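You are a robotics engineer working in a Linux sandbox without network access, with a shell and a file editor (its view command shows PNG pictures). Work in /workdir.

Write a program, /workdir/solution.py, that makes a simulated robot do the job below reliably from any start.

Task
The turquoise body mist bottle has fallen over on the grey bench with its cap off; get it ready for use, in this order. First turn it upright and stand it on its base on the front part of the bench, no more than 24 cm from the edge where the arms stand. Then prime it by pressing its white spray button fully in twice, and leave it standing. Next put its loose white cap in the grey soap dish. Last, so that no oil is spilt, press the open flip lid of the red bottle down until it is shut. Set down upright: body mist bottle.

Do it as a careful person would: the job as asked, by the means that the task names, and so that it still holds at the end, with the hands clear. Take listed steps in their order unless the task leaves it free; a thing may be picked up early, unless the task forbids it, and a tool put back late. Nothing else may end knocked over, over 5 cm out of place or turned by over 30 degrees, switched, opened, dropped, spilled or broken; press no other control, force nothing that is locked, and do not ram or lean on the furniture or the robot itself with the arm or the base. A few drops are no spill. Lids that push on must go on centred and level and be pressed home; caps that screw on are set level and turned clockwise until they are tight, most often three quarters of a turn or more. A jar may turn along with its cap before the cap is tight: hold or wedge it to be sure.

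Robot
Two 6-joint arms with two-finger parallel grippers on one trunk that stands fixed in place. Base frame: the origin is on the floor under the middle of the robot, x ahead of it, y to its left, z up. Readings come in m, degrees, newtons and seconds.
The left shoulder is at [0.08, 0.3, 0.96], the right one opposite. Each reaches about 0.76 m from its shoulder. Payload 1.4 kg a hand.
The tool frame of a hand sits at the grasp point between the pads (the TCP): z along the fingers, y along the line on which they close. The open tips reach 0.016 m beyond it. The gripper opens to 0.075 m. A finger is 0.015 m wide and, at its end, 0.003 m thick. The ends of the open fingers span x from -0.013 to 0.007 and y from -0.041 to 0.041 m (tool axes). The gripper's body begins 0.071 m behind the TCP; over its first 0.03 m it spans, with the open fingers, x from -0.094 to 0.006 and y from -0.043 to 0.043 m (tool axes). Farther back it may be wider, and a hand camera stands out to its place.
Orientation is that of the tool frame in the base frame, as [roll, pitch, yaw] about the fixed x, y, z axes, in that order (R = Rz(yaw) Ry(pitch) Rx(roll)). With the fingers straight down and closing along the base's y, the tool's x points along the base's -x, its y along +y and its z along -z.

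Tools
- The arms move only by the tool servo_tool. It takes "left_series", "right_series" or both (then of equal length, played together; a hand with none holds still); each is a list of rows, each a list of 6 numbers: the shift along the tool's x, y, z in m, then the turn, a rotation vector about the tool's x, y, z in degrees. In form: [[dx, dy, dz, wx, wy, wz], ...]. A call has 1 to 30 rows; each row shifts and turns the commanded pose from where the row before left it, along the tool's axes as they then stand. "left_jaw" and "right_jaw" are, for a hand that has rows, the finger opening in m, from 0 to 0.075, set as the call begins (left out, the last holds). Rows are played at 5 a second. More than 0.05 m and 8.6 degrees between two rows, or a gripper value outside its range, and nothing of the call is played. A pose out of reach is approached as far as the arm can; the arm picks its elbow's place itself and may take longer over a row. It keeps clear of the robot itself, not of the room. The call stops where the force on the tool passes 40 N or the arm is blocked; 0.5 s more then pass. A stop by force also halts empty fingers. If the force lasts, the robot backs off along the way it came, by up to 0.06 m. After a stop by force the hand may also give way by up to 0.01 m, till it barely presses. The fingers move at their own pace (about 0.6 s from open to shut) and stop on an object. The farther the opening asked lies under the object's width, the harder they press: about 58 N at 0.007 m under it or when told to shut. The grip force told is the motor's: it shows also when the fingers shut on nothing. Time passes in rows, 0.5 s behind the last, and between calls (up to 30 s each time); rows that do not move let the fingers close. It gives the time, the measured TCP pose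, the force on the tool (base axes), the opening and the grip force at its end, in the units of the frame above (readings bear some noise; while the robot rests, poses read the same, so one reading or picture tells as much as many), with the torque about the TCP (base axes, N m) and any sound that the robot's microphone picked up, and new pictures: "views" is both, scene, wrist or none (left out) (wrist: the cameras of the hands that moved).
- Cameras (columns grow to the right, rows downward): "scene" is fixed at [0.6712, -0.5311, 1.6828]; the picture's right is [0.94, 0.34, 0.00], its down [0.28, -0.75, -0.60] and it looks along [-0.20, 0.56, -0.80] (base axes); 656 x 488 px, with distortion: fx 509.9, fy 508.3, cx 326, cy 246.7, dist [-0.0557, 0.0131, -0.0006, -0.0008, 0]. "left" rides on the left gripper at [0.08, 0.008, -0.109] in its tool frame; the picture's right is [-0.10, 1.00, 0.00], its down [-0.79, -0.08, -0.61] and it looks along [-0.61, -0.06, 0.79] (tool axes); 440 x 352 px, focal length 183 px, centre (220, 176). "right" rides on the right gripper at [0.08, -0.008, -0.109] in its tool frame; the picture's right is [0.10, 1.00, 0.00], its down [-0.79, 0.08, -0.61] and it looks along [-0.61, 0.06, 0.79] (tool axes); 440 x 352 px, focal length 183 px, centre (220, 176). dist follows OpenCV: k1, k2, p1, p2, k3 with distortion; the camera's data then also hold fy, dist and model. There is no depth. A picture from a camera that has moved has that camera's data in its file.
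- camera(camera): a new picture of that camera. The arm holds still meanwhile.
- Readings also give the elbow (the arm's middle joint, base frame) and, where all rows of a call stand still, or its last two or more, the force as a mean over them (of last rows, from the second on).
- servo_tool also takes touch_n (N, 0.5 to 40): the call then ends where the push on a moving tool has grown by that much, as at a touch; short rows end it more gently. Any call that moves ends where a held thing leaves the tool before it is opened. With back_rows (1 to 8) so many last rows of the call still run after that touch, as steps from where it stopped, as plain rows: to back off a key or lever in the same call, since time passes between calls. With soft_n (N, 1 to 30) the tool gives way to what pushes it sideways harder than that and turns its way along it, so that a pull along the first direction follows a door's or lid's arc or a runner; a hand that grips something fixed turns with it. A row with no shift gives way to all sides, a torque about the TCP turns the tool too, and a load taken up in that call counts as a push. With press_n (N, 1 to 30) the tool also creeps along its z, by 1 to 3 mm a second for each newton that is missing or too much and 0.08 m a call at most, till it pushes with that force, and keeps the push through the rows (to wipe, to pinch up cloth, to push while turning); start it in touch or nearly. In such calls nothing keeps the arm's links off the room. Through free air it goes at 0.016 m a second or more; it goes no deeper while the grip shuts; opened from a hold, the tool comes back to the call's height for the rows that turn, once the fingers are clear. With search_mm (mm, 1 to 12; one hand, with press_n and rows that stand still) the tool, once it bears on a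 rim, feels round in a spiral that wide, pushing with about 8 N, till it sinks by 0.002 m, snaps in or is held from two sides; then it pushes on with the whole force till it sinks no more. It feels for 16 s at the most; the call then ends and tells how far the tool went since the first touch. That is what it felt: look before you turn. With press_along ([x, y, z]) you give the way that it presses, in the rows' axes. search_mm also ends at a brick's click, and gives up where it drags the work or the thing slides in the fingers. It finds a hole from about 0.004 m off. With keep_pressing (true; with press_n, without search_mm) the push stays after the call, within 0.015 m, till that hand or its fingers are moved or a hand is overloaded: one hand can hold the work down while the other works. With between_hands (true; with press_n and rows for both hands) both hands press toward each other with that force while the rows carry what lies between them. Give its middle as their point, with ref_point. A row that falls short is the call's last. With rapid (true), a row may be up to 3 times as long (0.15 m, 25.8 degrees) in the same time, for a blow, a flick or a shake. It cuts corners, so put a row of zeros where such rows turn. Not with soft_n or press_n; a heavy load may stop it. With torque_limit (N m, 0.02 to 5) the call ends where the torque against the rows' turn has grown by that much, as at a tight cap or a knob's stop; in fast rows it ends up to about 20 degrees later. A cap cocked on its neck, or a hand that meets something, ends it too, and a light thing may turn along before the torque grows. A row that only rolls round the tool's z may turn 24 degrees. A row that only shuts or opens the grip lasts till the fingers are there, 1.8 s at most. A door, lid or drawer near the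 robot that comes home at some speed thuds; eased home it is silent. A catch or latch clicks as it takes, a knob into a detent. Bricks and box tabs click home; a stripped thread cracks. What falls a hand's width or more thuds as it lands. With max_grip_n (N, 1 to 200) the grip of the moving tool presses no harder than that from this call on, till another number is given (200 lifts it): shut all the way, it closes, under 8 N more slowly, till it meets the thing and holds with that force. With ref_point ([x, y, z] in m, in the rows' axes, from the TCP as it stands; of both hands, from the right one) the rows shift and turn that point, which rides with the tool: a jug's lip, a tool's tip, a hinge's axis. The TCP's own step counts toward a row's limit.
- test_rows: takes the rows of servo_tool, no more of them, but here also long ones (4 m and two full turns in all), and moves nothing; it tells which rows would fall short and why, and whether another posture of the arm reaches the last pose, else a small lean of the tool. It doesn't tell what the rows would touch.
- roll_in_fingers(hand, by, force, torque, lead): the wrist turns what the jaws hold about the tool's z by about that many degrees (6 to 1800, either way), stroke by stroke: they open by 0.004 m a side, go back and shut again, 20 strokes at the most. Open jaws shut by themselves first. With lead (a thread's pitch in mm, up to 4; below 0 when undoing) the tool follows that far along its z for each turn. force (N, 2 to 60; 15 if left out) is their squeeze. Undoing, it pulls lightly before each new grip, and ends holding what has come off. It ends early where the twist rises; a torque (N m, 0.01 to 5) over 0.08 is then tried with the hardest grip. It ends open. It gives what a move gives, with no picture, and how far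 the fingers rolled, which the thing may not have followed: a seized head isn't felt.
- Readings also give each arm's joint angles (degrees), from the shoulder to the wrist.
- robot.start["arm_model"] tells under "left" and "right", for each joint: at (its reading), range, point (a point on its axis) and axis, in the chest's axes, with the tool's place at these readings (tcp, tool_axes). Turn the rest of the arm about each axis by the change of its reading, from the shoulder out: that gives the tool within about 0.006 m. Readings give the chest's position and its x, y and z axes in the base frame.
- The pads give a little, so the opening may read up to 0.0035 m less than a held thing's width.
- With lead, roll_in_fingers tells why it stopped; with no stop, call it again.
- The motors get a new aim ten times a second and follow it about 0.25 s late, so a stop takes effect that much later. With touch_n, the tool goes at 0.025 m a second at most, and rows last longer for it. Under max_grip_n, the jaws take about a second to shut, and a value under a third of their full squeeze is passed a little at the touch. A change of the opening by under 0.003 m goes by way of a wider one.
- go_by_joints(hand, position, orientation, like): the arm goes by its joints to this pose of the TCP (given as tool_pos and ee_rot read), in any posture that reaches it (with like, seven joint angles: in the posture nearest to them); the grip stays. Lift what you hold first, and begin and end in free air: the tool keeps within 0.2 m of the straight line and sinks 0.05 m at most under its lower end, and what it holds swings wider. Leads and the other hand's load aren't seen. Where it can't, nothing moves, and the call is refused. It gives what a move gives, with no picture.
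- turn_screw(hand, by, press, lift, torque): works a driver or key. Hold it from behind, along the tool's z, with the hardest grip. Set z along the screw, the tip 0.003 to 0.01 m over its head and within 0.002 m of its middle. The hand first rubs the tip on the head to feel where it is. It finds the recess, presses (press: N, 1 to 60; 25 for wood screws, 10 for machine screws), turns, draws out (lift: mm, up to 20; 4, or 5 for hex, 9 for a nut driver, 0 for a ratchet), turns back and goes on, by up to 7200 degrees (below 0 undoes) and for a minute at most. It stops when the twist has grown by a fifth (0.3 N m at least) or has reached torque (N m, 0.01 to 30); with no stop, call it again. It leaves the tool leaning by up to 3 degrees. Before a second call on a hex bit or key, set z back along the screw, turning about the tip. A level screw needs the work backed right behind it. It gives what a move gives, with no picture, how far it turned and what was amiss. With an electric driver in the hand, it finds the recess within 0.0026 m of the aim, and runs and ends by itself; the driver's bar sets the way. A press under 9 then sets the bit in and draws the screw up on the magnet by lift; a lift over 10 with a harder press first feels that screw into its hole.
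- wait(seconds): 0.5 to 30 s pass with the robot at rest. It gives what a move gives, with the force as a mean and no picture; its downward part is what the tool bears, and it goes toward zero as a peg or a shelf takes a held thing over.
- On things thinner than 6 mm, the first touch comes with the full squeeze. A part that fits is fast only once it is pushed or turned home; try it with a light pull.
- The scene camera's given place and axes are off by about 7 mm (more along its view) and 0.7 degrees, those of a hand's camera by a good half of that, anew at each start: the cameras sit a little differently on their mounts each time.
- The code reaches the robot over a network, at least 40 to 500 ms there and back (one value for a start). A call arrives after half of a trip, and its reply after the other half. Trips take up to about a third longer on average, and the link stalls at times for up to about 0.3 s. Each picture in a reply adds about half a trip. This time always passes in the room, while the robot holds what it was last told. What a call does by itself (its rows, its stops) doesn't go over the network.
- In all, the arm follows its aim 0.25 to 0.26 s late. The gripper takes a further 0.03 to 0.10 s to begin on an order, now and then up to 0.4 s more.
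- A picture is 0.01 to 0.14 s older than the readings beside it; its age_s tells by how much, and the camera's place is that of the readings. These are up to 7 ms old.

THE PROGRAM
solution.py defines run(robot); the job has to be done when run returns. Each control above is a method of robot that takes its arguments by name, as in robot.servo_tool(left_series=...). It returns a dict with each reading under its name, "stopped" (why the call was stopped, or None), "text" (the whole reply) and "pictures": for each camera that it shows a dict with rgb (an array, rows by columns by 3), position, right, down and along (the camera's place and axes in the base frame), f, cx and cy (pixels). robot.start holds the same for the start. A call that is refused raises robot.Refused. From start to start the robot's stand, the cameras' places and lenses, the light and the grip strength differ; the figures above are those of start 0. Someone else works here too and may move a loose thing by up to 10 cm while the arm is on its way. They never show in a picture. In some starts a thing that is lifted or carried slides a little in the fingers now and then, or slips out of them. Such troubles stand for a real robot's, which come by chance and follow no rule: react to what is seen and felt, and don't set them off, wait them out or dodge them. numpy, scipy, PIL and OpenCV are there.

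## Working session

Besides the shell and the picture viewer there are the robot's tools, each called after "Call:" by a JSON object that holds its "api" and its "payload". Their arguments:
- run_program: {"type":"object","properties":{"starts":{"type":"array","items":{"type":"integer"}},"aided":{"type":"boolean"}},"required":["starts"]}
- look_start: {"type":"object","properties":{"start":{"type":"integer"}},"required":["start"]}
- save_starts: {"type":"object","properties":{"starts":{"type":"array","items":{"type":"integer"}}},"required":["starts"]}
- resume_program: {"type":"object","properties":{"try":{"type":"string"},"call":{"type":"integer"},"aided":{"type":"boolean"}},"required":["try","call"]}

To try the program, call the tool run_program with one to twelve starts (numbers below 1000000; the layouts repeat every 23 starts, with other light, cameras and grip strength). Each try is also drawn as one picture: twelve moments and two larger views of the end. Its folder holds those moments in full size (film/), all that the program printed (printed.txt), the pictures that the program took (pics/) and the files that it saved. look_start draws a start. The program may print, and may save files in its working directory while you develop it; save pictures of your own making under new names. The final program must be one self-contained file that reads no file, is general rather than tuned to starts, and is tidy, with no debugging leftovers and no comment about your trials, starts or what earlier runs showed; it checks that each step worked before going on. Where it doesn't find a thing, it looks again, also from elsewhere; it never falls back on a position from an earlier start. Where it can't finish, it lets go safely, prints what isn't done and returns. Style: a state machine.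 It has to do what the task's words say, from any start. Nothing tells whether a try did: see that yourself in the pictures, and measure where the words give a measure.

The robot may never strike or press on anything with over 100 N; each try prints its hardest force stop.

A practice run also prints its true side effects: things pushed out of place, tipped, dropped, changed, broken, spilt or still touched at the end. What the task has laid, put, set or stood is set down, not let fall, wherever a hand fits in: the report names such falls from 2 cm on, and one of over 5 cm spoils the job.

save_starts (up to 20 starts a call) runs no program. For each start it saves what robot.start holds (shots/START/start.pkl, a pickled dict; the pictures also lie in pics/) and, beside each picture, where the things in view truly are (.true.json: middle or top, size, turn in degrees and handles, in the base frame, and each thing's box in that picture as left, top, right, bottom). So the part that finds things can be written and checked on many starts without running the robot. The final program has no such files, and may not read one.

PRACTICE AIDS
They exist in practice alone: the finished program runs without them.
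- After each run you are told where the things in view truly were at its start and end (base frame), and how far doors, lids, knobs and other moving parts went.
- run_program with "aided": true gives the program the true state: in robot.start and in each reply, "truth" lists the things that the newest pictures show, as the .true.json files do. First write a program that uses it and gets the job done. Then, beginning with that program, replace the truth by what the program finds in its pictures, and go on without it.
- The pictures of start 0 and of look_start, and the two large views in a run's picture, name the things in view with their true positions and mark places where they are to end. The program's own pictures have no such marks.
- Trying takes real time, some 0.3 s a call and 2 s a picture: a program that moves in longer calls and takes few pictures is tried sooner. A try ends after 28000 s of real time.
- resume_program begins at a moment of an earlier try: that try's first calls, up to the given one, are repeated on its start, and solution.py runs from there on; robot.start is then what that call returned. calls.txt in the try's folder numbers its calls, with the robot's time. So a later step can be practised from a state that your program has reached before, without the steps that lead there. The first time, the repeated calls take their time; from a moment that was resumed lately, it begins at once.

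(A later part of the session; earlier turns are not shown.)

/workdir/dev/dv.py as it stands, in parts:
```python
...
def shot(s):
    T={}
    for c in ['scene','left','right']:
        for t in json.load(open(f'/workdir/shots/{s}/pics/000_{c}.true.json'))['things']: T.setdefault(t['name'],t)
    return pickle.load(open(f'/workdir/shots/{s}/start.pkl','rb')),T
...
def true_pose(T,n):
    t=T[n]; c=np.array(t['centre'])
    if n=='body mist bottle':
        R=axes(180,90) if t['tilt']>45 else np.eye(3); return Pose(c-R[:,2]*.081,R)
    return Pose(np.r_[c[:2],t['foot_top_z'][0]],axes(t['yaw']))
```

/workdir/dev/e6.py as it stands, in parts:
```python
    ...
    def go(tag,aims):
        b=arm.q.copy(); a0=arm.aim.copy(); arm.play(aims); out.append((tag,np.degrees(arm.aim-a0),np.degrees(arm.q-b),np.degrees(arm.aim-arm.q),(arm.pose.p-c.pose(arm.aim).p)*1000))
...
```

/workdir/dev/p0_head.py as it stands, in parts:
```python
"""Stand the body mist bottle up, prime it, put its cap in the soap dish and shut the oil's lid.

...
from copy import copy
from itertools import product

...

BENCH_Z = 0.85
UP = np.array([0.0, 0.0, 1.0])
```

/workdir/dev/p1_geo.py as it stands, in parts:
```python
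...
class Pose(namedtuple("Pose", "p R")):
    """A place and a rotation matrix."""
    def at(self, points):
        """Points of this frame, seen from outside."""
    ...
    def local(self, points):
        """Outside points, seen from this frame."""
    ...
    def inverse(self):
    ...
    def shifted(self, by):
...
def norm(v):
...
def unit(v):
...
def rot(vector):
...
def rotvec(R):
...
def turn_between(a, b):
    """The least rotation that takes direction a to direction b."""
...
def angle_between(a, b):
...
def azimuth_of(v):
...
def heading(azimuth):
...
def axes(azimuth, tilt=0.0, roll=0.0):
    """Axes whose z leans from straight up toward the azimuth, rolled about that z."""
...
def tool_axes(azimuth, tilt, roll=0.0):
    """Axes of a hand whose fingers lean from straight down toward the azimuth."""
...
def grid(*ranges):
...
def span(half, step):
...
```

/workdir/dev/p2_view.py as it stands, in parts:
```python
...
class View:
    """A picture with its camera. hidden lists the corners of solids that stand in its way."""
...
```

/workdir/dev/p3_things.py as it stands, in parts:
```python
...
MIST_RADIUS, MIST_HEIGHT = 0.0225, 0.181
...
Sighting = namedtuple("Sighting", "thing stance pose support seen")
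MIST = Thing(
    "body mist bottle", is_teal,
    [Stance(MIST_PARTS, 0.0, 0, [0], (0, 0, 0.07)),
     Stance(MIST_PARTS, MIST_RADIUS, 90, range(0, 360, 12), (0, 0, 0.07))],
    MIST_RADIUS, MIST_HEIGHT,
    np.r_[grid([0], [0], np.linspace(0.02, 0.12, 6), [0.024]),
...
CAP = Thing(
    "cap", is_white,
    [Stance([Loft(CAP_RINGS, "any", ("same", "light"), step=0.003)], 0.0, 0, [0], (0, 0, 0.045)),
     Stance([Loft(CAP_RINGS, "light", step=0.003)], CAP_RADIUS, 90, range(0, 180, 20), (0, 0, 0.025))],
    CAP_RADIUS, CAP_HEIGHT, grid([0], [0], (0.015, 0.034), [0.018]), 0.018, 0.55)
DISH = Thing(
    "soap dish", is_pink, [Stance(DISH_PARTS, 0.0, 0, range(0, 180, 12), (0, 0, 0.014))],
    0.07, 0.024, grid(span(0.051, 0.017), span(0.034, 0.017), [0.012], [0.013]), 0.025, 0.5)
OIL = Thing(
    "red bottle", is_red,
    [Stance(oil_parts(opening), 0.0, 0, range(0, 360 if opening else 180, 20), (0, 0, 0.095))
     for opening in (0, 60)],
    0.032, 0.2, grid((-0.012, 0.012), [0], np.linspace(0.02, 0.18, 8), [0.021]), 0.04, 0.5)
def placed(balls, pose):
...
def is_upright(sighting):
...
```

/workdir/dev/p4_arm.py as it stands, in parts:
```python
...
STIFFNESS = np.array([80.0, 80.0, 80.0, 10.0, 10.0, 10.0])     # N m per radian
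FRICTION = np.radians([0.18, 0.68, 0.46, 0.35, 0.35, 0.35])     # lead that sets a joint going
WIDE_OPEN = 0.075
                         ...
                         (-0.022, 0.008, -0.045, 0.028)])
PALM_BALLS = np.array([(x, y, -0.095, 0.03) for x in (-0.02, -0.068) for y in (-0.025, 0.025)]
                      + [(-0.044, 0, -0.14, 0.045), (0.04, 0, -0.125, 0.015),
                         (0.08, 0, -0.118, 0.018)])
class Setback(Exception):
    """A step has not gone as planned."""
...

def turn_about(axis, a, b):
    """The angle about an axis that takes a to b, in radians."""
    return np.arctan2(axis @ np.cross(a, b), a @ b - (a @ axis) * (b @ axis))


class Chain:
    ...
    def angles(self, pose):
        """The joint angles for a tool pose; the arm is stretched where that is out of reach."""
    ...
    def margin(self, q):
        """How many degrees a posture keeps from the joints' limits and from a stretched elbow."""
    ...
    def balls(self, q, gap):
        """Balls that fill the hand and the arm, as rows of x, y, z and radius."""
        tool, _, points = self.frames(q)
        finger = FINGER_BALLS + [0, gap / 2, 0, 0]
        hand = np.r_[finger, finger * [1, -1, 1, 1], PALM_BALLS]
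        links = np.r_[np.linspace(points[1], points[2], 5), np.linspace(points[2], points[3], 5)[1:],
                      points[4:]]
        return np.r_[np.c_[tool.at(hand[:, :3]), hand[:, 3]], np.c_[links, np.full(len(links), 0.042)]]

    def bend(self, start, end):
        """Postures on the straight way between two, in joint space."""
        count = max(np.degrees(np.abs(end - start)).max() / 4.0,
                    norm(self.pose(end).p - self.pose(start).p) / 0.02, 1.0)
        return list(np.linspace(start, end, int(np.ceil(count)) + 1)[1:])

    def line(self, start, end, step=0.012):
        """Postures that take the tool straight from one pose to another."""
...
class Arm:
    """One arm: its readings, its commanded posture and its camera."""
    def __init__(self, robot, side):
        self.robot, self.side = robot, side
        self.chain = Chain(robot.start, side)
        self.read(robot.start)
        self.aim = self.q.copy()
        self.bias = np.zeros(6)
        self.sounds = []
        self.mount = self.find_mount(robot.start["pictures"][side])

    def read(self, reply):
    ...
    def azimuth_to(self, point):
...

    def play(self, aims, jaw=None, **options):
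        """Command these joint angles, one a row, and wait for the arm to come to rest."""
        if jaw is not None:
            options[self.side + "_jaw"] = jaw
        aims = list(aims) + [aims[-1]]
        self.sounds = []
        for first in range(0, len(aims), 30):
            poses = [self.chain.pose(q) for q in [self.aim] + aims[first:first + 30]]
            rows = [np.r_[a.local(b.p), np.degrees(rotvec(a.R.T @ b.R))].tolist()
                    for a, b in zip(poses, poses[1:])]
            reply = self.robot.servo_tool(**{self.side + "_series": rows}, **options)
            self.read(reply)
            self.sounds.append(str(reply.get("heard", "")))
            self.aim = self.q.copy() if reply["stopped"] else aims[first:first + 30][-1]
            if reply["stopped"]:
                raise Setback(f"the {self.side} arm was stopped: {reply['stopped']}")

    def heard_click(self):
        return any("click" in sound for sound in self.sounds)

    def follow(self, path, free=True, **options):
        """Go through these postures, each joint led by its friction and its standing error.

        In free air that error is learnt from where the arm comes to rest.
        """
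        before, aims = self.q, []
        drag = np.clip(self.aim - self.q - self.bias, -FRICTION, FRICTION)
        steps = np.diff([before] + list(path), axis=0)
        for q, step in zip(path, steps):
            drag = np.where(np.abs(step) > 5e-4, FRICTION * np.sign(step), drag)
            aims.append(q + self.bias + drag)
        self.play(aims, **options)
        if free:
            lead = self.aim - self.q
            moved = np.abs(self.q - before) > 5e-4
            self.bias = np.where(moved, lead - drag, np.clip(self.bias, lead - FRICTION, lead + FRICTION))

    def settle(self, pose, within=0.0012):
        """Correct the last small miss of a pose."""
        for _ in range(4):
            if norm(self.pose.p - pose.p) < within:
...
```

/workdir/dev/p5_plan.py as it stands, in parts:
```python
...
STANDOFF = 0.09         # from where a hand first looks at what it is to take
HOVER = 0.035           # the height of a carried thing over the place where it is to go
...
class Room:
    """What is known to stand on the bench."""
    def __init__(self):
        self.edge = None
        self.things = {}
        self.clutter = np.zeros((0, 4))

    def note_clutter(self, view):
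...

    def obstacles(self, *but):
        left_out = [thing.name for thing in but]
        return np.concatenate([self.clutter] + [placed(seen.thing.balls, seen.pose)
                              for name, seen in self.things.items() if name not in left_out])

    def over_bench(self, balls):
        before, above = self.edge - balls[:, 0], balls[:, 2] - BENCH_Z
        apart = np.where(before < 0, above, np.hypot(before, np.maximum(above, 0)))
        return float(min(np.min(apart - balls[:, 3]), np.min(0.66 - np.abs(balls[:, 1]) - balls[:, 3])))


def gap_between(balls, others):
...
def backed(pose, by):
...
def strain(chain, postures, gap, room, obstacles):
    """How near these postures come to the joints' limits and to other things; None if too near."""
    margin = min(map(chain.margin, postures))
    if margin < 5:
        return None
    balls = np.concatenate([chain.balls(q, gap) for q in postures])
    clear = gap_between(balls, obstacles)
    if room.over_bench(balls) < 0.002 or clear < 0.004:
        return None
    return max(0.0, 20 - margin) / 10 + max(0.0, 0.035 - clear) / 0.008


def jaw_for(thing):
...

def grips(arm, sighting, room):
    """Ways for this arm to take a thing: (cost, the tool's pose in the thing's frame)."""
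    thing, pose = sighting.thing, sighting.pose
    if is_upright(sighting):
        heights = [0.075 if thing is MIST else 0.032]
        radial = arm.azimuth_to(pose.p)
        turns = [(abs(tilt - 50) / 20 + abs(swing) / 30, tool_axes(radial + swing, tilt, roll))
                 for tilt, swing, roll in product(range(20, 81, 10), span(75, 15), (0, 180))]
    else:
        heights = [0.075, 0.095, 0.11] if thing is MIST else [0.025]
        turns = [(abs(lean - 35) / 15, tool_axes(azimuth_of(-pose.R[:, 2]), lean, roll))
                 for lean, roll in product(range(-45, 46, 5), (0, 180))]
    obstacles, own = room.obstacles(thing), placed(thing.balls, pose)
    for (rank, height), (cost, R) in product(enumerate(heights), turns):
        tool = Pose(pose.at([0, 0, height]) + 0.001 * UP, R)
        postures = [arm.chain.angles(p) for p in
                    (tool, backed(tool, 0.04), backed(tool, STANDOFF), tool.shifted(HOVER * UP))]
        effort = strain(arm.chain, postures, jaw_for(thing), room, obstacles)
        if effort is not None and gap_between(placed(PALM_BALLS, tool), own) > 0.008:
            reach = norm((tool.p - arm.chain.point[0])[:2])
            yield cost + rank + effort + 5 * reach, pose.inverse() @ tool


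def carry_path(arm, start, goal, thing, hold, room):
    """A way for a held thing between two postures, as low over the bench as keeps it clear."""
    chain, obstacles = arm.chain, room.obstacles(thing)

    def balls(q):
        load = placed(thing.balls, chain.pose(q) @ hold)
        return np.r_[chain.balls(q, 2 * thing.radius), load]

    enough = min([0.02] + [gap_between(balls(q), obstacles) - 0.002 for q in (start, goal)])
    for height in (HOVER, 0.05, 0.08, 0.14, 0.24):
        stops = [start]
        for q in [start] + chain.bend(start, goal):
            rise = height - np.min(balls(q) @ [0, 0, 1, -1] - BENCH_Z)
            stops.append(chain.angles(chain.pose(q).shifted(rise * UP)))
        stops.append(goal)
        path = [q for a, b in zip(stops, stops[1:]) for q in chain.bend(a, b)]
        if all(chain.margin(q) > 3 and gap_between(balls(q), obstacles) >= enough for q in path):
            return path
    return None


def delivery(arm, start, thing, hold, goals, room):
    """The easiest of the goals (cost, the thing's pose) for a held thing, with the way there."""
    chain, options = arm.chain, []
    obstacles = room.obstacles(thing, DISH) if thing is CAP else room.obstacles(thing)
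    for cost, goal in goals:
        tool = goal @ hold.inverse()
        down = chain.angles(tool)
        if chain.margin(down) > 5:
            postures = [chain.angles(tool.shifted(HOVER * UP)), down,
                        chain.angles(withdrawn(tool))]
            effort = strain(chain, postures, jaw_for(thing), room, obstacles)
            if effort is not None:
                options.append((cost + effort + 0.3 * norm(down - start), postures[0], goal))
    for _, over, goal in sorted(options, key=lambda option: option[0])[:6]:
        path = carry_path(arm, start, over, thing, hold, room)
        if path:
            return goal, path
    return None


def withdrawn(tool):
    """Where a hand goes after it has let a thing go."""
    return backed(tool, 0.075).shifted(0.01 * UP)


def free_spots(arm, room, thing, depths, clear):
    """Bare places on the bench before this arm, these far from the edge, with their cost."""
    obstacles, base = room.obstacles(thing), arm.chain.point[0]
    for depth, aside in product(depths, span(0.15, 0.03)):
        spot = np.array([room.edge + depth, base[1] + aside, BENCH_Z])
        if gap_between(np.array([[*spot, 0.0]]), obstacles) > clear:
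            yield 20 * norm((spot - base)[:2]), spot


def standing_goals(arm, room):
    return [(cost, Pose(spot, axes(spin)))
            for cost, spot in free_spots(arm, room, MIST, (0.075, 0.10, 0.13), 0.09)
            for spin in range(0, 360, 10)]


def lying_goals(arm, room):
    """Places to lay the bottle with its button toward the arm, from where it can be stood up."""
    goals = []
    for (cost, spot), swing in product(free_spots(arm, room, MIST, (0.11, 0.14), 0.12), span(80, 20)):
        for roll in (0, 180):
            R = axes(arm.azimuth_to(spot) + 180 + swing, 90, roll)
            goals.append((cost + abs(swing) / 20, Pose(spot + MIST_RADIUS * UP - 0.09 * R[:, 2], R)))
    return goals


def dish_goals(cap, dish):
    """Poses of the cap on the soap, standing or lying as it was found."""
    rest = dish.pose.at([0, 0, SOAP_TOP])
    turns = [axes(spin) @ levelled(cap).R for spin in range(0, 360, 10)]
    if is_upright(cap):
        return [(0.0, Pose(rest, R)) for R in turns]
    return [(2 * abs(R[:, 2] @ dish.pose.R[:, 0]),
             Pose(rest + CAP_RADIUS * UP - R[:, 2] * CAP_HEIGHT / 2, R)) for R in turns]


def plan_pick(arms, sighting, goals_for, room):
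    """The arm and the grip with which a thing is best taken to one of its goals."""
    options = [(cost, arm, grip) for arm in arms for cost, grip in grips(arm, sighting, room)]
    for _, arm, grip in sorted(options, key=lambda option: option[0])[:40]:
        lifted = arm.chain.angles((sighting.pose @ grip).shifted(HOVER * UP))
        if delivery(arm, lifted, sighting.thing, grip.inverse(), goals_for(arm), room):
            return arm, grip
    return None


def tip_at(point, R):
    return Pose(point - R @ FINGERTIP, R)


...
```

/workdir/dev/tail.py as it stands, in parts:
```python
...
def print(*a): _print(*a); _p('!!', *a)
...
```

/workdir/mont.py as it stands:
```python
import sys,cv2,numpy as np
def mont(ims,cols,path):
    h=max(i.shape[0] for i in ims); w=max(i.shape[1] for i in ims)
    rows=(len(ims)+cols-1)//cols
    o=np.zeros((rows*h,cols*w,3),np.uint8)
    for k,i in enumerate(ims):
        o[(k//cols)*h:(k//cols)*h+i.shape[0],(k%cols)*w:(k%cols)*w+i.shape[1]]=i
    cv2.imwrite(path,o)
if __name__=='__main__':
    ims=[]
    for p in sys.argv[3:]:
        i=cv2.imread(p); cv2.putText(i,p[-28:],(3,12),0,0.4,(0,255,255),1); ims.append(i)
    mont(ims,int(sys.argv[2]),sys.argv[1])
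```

```bash
cd /workdir/dev && cp -r /workdir/dev /workdir/dev_bak1 && python3 - <<'E'
import re
s=open('p4_arm.py').read()
a=s.index('FRICTION = '); b=s.index('PALM_BALLS = ')
s=s[:a]+'''FRICTION = np.radians([0.18, 0.56, 0.34, 0.35, 0.38, 0.32])     # lead that keeps a joint going
RUN_UP = np.radians([0.35, 0.45, 0.55, 0.7, 0.7, 0.7])          # least turn that a joint makes truly
WIDE_OPEN = 0.075
FINGERTIP = np.array([0.0065, 0.0, 0.016])                      # the shut tips' lower corner

# Balls that fill a hand, as x, y, z and radius in its tool frame; a finger's y starts at its pad.
FINGER_BALLS = np.array([
    (0.004, 0.002, 0.013, 0.003), (-0.005, 0.002, 0.012, 0.003), (0.003, 0.003, 0.002, 0.004),
    (-0.011, 0.003, 0.003, 0.004), (0.002, 0.004, -0.012, 0.005), (-0.02, 0.004, -0.012, 0.005),
    (-0.002, 0.008, -0.03, 0.009), (-0.027, 0.008, -0.03, 0.009), (-0.009, 0.014, -0.052, 0.016),
    (-0.038, 0.014, -0.052, 0.016)])
'''+s[b:]
s=s.replace('''def turn_about(axis''','''def finger_balls(gap):
    one = FINGER_BALLS + [0, gap / 2, 0, 0]
    return np.r_[one, one * [1, -1, 1, 1]]


def turn_about(axis''')
s=s.replace('''        finger = FINGER_BALLS + [0, gap / 2, 0, 0]
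        hand = np.r_[finger, finger * [1, -1, 1, 1], PALM_BALLS]
''','')
s=s.replace('''        return np.r_[np.c_[tool.at(hand[:, :3]), hand[:, 3]], np.c_[links, np.full(len(links), 0.042)]]''','''        return np.r_[placed(np.r_[finger_balls(gap), PALM_BALLS], tool),
                     np.c_[links, np.full(len(links), 0.042)]]''')
s=s.replace('''        count = max(np.degrees(np.abs(end - start)).max() / 4.0,
                    norm(self.pose(end).p - self.pose(start).p) / 0.02, 1.0)
''','''        move = self.pose(start).inverse() @ self.pose(end)
        count = max(np.degrees(np.abs(end - start)).max() / 4.5, norm(move.p) / 0.025,
                    np.degrees(norm(rotvec(move.R))) / 6.0, 1.0)
''')
s=s.replace('''        self.sounds = []
        self.mount''','''        self.clicks = 0
        self.mount''')
a=s.index('    def play(self')
s=s[:a]+'''    def play(self, aims, jaw=None, **options):
        """Command these joint angles, about one a row, and wait for the arm to come to rest."""
        if jaw is not None:
            options[self.side + "_jaw"] = jaw
        aims = [q for a, b in zip([self.aim, *aims], aims) for q in self.chain.bend(a, b)]
        for first in range(0, len(aims), 30):
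            batch = aims[first:first + 30]
            poses = [self.chain.pose(q) for q in [self.aim] + batch]
            rows = [np.r_[a.local(b.p), np.degrees(rotvec(a.R.T @ b.R))].tolist()
                    for a, b in zip(poses, poses[1:])]
            reply = self.robot.servo_tool(**{self.side + "_series": rows}, **options)
            self.read(reply)
            self.clicks += "click" in str(reply.get("heard"))
            self.aim = self.q.copy() if reply["stopped"] else batch[-1]
            if reply["stopped"]:
                raise Setback(f"the {self.side} arm was stopped: {reply['stopped']}")

    def follow(self, path, free=True, **options):
        """Go through these postures, each joint led by its friction and its standing error.

        The way ends gently. In free air the standing error is learnt from where it ends.
        """
        path = [self.q, *path]
        path[-1:] = [path[-1] + share * (path[-2] - path[-1]) for share in (0.5, 0.25, 0.1, 0.0)]
        drag = np.clip(self.aim - self.q - self.bias, -FRICTION, FRICTION)
        one_way, aims = np.zeros(6), []
        for q, step in zip(path[1:], np.diff(path, axis=0)):
            drag = np.clip(drag + 8 * step, -FRICTION, FRICTION)
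            one_way = np.where(step * one_way < 0, step, one_way + step)
            aims.append(q + self.bias + drag)
        self.play(aims + aims[-1:], **options)
        if free:
            if norm(self.pose.p - self.chain.pose(path[-1]).p) > 0.035:
                raise Setback(f"the {self.side} arm was held back")
            lead = self.aim - self.q
            self.bias = np.where(np.abs(one_way) > 0.7 * RUN_UP, lead - drag,
                                 np.clip(self.bias, lead - FRICTION, lead + FRICTION))

    def settle(self, pose, onward, within=0.0013):
        """Come to a pose again from a little behind it, while it is missed by too much."""
        q = self.chain.angles(pose)
        way = q - self.chain.angles(pose.shifted(-0.005 * onward))
        way = np.where(way < 0, -1, 1) * np.maximum(np.abs(way), RUN_UP)
        for attempt in range(3):
            if norm(self.pose.p - pose.p) < within * (1 + attempt / 4):
                break
            self.follow([q - share * way for share in (1.0, 1.0, 1.0, 0.75, 0.5, 0.0)])

    def glide(self, pose, step=0.012, **options):
        """Go straight to a pose."""
        path = self.chain.line(self.pose, pose, step)
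        if min(map(self.chain.margin, path)) < min(0.0, self.chain.margin(self.q)):
            raise Setback(f"the {self.side} arm cannot reach that far")
        self.follow(path, **options)

    def draw_back(self, shift):
        """Shift the hand by as much of this as is within reach."""
        least = min(1.0, self.chain.margin(self.q))
        path = list(takewhile(lambda q: self.chain.margin(q) >= least,
                              self.chain.line(self.pose, self.pose.shifted(shift), 0.008)))
        if path:
            self.follow(path)

    def grip(self, jaw, force=200):
        """Set the fingers while the arm holds still."""
        self.play([self.aim] * 6, jaw, max_grip_n=force)

    def lower(self, most, step):
        """Go down in short steps until the hand stays behind; tell whether it did."""
        start = self.pose
        for depth in np.arange(step, most, step):
            self.glide(start.shifted(-depth * UP), free=False)
            if self.pose.p[2] - (start.p[2] - depth) > 1.3 * step:
                return True
        return False

    def push(self, rest, forces):
        """Lead the joints beyond the aim at rest, so that the fingertips push with these forces."""
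        self.play([rest + self.chain.lead(rest, force) for force in [*forces, forces[-1]]])
'''
open('p4_arm.py','w').write(s)
s=open('p0_head.py').read().replace('from itertools import product','from itertools import product, takewhile'); open('p0_head.py','w').write(s)

s=open('p5_plan.py').read()
a=s.index('def grips('); b=s.index('def carry_path')
s=s[:a]+'''# The tool's pose in the thing's frame, the thing's pose in the tool frame once the pads have
# squared it up, and the opening with which to come.
Grip = namedtuple("Grip", "tool hold jaw")


def squeezed(pose, tool):
    """The pose in the tool frame that a thing on the bench takes when the pads close on it."""
    axis, across = pose.R[:, 2], tool.R[:, 1]
    square = unit(np.cross(UP, across) if abs(axis[2]) < 0.5 else axis - across * (across @ axis))
    turn = turn_between(axis, square * np.sign(square @ axis))
    hold = tool.inverse() @ Pose(tool.p + turn @ (pose.p - tool.p), turn @ pose.R)
    return hold.shifted([0, -hold.p[1], 0])


def ways_to_take(arm, sighting, awkward):
    """Groups of tool poses, with their costs, that leave a thing alike in the hand.

    An awkward way leans over a lying thing's side or closes askew, and so reaches farther.
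    """
    thing, pose = sighting.thing, sighting.pose
    if is_upright(sighting):
        point, radial = pose.at([0, 0, 0.075 if thing is MIST else 0.033]), arm.azimuth_to(pose.p)
        for tilt, roll in product(range(20, 81, 10), (0, 180)):
            yield [(abs(tilt - 50) / 20 + abs(swing) / 30,
                    Pose(point, tool_axes(radial + swing, tilt, roll))) for swing in span(75, 15)]
        return
    heights = (0.075, 0.095, 0.11, 0.045) if thing is MIST else (0.025,)
    slants = grid(span(30, 10), span(24, 12)) if awkward else [(0, 0)]
    for (rank, height), lean, roll in product(enumerate(heights), span(50, 5 + 5 * awkward), (0, 180)):
        group = []
        for twist, skew in slants:
            over = rot(np.radians(twist) * pose.R[:, 2])
            R = axes(skew) @ over @ tool_axes(azimuth_of(-pose.R[:, 2]), lean, roll)
            rise = 0.001 + 0.0002 * abs(twist) + (0.002 if thing is CAP else 0.0)
            group.append((rank + abs(lean - 35) / 15 + abs(twist) / 10 + abs(skew) / 10,
                          Pose(pose.at([0, 0, height]) + rise * over @ UP, R)))
        yield group


def opening_for(sighting, tool):
    """The opening with which the fingers pass both the thing and the bench, if there is one."""
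    thing, pose = sighting.thing, sighting.pose
    floor = pose.p[2] - sighting.stance.lift
    for jaw in np.arange(jaw_for(thing), 2 * thing.radius + 0.01, -0.004):
        balls = placed(finger_balls(jaw), tool)
        if np.min(balls[:, 2] - balls[:, 3]) > floor + 0.002:
            beside = np.linalg.norm(pose.local(balls[:, :3])[:, :2], axis=1) - balls[:, 3]
            return jaw if beside.min() > thing.radius + 0.004 else None
    return None


def grips(arm, sighting, room, awkward):
    """The grips, with their costs, with which this arm can take a thing."""
    chain, obstacles = arm.chain, room.obstacles(sighting.thing)
    own = placed(sighting.thing.balls, sighting.pose)
    for group in ways_to_take(arm, sighting, awkward):
        options = []
        for cost, tool in group:
            jaw = chain.margin(chain.angles(tool)) > 5 and opening_for(sighting, tool)
            if jaw and gap_between(placed(PALM_BALLS, tool), own) > 0.008:
                postures = [chain.angles(pose) for pose in (tool, backed(tool, 0.04),
                            backed(tool, STANDOFF), tool.shifted(HOVER * UP))]
                effort = strain(chain, postures, jaw, room, obstacles)
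                if effort is not None:
                    reach = norm((tool.p - chain.point[0])[:2])
                    options.append((cost + effort + 5 * reach, tool, jaw))
        if options:
            cost, tool, jaw = min(options, key=lambda option: option[0])
            yield cost, Grip(sighting.pose.inverse() @ tool, squeezed(sighting.pose, tool), jaw)


'''+s[b:]
a=s.index('def plan_pick'); b=s.index('def tip_at')
s=s[:a]+'''def plan_pick(arms, sighting, goals_for, room, awkward):
    """The arm and the grip with which a thing is best taken to one of its goals."""
    options = [(cost, arm, grip) for arm in arms for cost, grip in grips(arm, sighting, room, awkward)]
    goals = {arm: goals_for(arm) for arm in arms}
    for _, arm, grip in sorted(options, key=lambda option: option[0])[:30]:
        lifted = arm.chain.angles((sighting.pose @ grip.tool).shifted(HOVER * UP))
        if delivery(arm, lifted, sighting.thing, grip.hold, goals[arm], room):
            return arm, grip
    return None


'''+s[b:]
s=s.replace("if room.over_bench(balls) < 0.002 or","if room.over_bench(balls) < 0.0 or")
open('p5_plan.py','w').write(s)
E
cat h1.py | head -40
```

```text
from dv import *
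import time
class Fake:
    def __init__(s,st): s.start=st
for s in (0,1,2):
    st,T=shot(s); arms=[Arm(Fake(st),x) for x in('left','right')]
    v=View(st['pictures']['scene']); room=Room(); room.edge=T['bench front']['top'][0]-.122
    for th,n in((MIST,'body mist bottle'),(CAP,'spray cap'),(DISH,'soap dish'),(OIL,'hair oil bottle')):
        room.things[th.name]=Sighting(th,th.stances[1 if th in(MIST,OIL) else 0],true_pose(T,n),1,1)
    room.note_clutter(v); print('clutter',len(room.clutter))
    t=time.time(); m=room.things[MIST.name]
    arm,grip=plan_pick(arms,m,lambda a:standing_goals(a,room),room); tool=m.pose@grip
    print(arm.side,tool.p,'lean',angle_between(tool.R[:,2],-UP),np.degrees(arm.chain.angles(tool)).round(),time.time()-t)
    lifted=arm.chain.angles(tool.shifted(HOVER*UP)); goal,path=delivery(arm,lifted,MIST,grip.inverse(),standing_goals(arm,room),room)
    print(' goal',goal.p,len(path),np.degrees(path[-1]).round(),min(map(arm.chain.margin,path)),np.array([arm.chain.pose(q).p for q in path[::10]]).round(3).tolist())
    t=time.time(); print(' route',len(route(arm,arm.chain.angles(backed(tool,STANDOFF)),room,room.obstacles(),.075)),time.time()-t)
    room.things[MIST.name]=b=Sighting(MIST,MIST.stances[0],goal,1,1)
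    arm,R=plan_press(arms,b,room); q=arm.chain.angles(tip_at(goal.at([0,0,.181]),R)); l=arm.chain.lead(q,16)
    print(' press',arm.side,angle_between(R[:,2],-UP),np.degrees(q).round(),np.degrees(l).round(),norm(arm.chain.pose(q+l).p-arm.chain.pose(q).p),angle_between(arm.chain.pose(q+l).R[:,2],R[:,2]))
    t=time.time(); c=room.things[CAP.name]; arm,grip=plan_pick(arms,c,lambda a:dish_goals(c,room.things[DISH.name]),room); tool=c.pose@grip
    print(' cap',arm.side,angle_between(tool.R[:,2],-UP),azimuth_of(tool.R[:,2]),time.time()-t)
    o=room.things[OIL.name]; print(' lid',[(a.side,angle_between((o.pose.R@R)[:,2],-UP),azimuth_of((o.pose.R@R)[:,2])) for a,R in plan_lid(arms,o,room)])
```

```bash
cd /workdir/dev && python3 - <<'E'
s=open('p5_plan.py').read()
s=s.replace('''        self.edge = None
''','''        self.edge, self.level = None, BENCH_Z
''')
s=s.replace('''    def obstacles(self, *but):''','''    def shift(self, by):
        """Move all that is known, to where a hand finds it."""
        self.edge, self.level = self.edge + by[0], self.level + by[2]
        self.clutter = self.clutter + [*by, 0]
        self.things = {name: seen._replace(pose=seen.pose.shifted(by))
                       for name, seen in self.things.items()}

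    def obstacles(self, *but):''')
s=s.replace("balls[:, 2] - BENCH_Z\n","balls[:, 2] - self.level\n")
s=s.replace("np.min(balls(q) @ [0, 0, 1, -1] - BENCH_Z)","np.min(balls(q) @ [0, 0, 1, -1] - room.level)")
s=s.replace("base[1] + aside, BENCH_Z])","base[1] + aside, room.level])")
open('p5_plan.py','w').write(s)
E
cat > h2.py <<'E'
from dv import *
import time
class Fake:
    def __init__(s,st): s.start=st
def setup(s):
    st,T=shot(s); arms=[Arm(Fake(st),x) for x in('left','right')]
    v=View(st['pictures']['scene']); room=Room(); room.edge=T['bench front']['top'][0]-.122
    for th,n in((MIST,'body mist bottle'),(CAP,'spray cap'),(DISH,'soap dish'),(OIL,'hair oil bottle')):
        room.things[th.name]=Sighting(th,th.stances[1 if th in(MIST,OIL) else 0],true_pose(T,n),1,1)
    room.note_clutter(v); return arms,room
def lying(room,x,y,az):
    R=axes(az,90); room.things[MIST.name]=m=Sighting(MIST,MIST.stances[1],Pose(np.array([x,y,.8725])-.081*R[:,2],R),1,1); return m
if __name__=='__main__':
    arms,room=setup(1); room.clutter=room.clutter[:0]
    t=time.time()
    for x in (.55,.60,.63,.66,.70):
        row=[]
        for az in range(180,-1,-15):
            m=lying(room,x,.23,az); o=''
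            for awk in (False,True):
                G=list(grips(arms[0],m,room,awk)); o+='%2d/'%len(G)
            row.append(o[:-1])
        print(x,' '.join(row),round(time.time()-t),flush=True)
E
OMP_NUM_THREADS=1 python3 h2.py
```

```text
0.55 30/19 30/19 30/19 29/22 26/42 41/57  0/71  0/72 37/58 34/44 30/22 32/20 32/19 30
0.6 22/15 22/15 22/16 20/16 15/28  1/29  0/45  0/45  3/31 18/27 22/15 23/15 24/15 55
0.63 16/12 16/12 16/12 13/12  8/18  0/20  0/17  0/16  0/20 10/18 15/12 18/12 18/12 70
0.66 12/ 9 12/ 8 11/ 8  8/ 8  1/ 9  0/10  0/ 4  0/ 4  0/ 8  1/10  9/ 9 12/ 9 14/ 8 84
0.7  6/ 5  6/ 5  5/ 6  1/ 5  0/ 5  0/ 4  0/ 0  0/ 0  0/ 4  0/ 5  1/ 5  5/ 5  6/ 5 97
```

```bash
cd /workdir/dev && cat > h3.py <<'E'
from h2 import *
def chainplan(arms,room,m,depth=0):
    for goals,awk in ((standing_goals,False),(standing_goals,True),(lying_goals,False),(lying_goals,True)):
        p=plan_pick(arms,m,lambda a:goals(a,room),room,awk)
        if p:
            arm,grip=p; tool=m.pose@grip.tool
            tag=arm.side[0]+('S' if goals is standing_goals else 'L')+('*' if awk else '')
            if goals is standing_goals: return tag
            goal,path=delivery(arm,arm.chain.angles(tool.shifted(HOVER*UP)),MIST,grip.hold,goals(arm,room),room)
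            room.things[MIST.name]=m=m._replace(pose=goal)
            return tag+'(%d)'%azimuth_of(goal.R[:,2])+(chainplan(arms,room,m,depth+1) if depth<2 else '...')
    return 'X'
if __name__=='__main__':
    arms,room=setup(int(sys.argv[1])); room.clutter=room.clutter[:0]; t=time.time()
    for x in map(float,sys.argv[2:]):
        print(x,' '.join('%d:%s'%(az,chainplan(arms,room,lying(room,x,.21,az))) for az in range(180,-1,-30)),round(time.time()-t),flush=True)
E
(OMP_NUM_THREADS=1 timeout 550 python3 h3.py 0 .55 .60 .65 > ../tmp/o0 &  OMP_NUM_THREADS=1 timeout 550 python3 h3.py 1 .60 .65 .70 > ../tmp/o1; wait); cat ../tmp/o0 ../tmp/o1
```

```text
0.55 180:lS 150:lS 120:lS 90:lS* 60:lS* 30:lS* 0:X 75
0.6 180:lS 150:lS 120:lS 90:lS* 60:X 30:X 0:X 140
0.65 180:lS 150:lS 120:lS 90:lS* 60:X 30:X 0:X 179
0.6 180:lS 150:lS 120:lS 90:lS* 60:X 30:X 0:X 65
0.65 180:lS 150:lS 120:lS 90:lS* 60:X 30:X 0:X 107
0.7 180:lS 150:lS 120:lS* 90:X 60:X 30:X 0:X 136
```

```bash
cd /workdir/dev && python3 - <<'E'
s=open('p5_plan.py').read()
a=s.index('def delivery('); b=s.index('def dish_goals')
s=s[:a]+'''def withdrawn(tool):
    """Where a hand goes after it has let a thing go."""
    return backed(tool, 0.06).shifted(0.01 * UP)


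def release_jaw(thing, pose):
    return jaw_for(thing) if pose.R[2, 2] > 0.7 else 2 * thing.radius + 0.012


def delivery(arm, start, thing, hold, goals, room):
    """The easiest of the goals (cost, the thing's pose) for a held thing, with the way there."""
    chain, options = arm.chain, []
    obstacles = room.obstacles(thing, DISH) if thing is CAP else room.obstacles(thing)
    for cost, goal in sorted(goals, key=lambda goal: goal[0]):
        tool = goal @ hold.inverse()
        if tool.R[2, 2] > 0.6 or len(options) >= 60:
            continue
        down = chain.angles(tool)
        if chain.margin(down) > 5:
            postures = [chain.angles(tool.shifted(HOVER * UP)), down, chain.angles(withdrawn(tool))]
            effort = strain(chain, postures, release_jaw(thing, goal), room, obstacles)
            if effort is not None:
                options.append((cost + effort + 0.3 * norm(down - start), postures[0], goal))
    for _, over, goal in sorted(options, key=lambda option: option[0])[:6]:
        path = carry_path(arm, start, over, thing, hold, room)
        if path:
            return goal, path
    return None


def free_spots(arm, room, depths, step, clear):
    """Bare places on the bench before this arm, these far from the edge, with their cost."""
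    obstacles, base = room.obstacles(MIST), arm.chain.point[0]
    for depth, aside in product(depths, span(0.15, step)):
        spot = np.array([room.edge + depth, base[1] + aside, room.level])
        if gap_between(np.array([[*spot, 0.0]]), obstacles) > clear:
            yield 20 * norm((spot - base)[:2]), spot


def standing_goals(arm, room):
    return [(cost, Pose(spot, axes(spin)))
            for cost, spot in free_spots(arm, room, (0.08, 0.10, 0.13), 0.03, 0.09)
            for spin in range(0, 360, 10)]


def lying_goals(arm, room):
    """Places to lay the bottle that are nearer, or turn its button more toward the arm."""
    def hardness(pose):
        toward = (arm.chain.point[0] - pose.at([0, 0, 0.08])) * [1, 1, 0]
        return 20 * norm(toward) + angle_between(pose.R[:, 2], toward) / 30

    now, goals = hardness(room.things[MIST.name].pose), []
    for (_, spot), azimuth in product(free_spots(arm, room, (0.08, 0.11), 0.075, 0.12), span(170, 17)):
        start = spot + MIST_RADIUS * UP - 0.08 * heading(180 + azimuth)
        cost = hardness(Pose(start, axes(180 + azimuth, 90)))
        if cost < now - 0.7:
            goals += [(cost, Pose(start, axes(180 + azimuth, 90, roll))) for roll in range(0, 360, 10)]
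    return goals


'''+s[b:]
open('p5_plan.py','w').write(s)
E
sed -i 's/for az in range(180,-1,-30)/for az in range(90,-1,-30)/' h3.py
(OMP_NUM_THREADS=1 timeout 550 python3 h3.py 0 .55 .60 .65 > ../tmp/o0 &  OMP_NUM_THREADS=1 timeout 550 python3 h3.py 1 .60 .65 .70 > ../tmp/o1; wait); cat ../tmp/o0 ../tmp/o1
```

```text
0.55 90:lS* 60:lS* 30:lS* 0:lL(78)lS* 52
0.6 90:lS* 60:lL*(78)lS* 30:lL(78)lS* 0:lL(78)lS* 104
0.65 90:lS* 60:lL*(78)lS* 30:lL(78)lS* 0:lL(78)lS* 136
0.6 90:lS* 60:lL*(95)lS* 30:lL(60)lL*(95)lS* 0:lL(60)lL*(78)lS* 127
0.65 90:lS* 60:lL*(78)lS* 30:lL(78)lL*(95)lS* 0:lL(78)lL*(95)lS* 216
0.7 90:X 60:lL*(78)lS* 30:lL(78)lL*(95)lS* 0:lL(78)lL*(95)lS* 280
```

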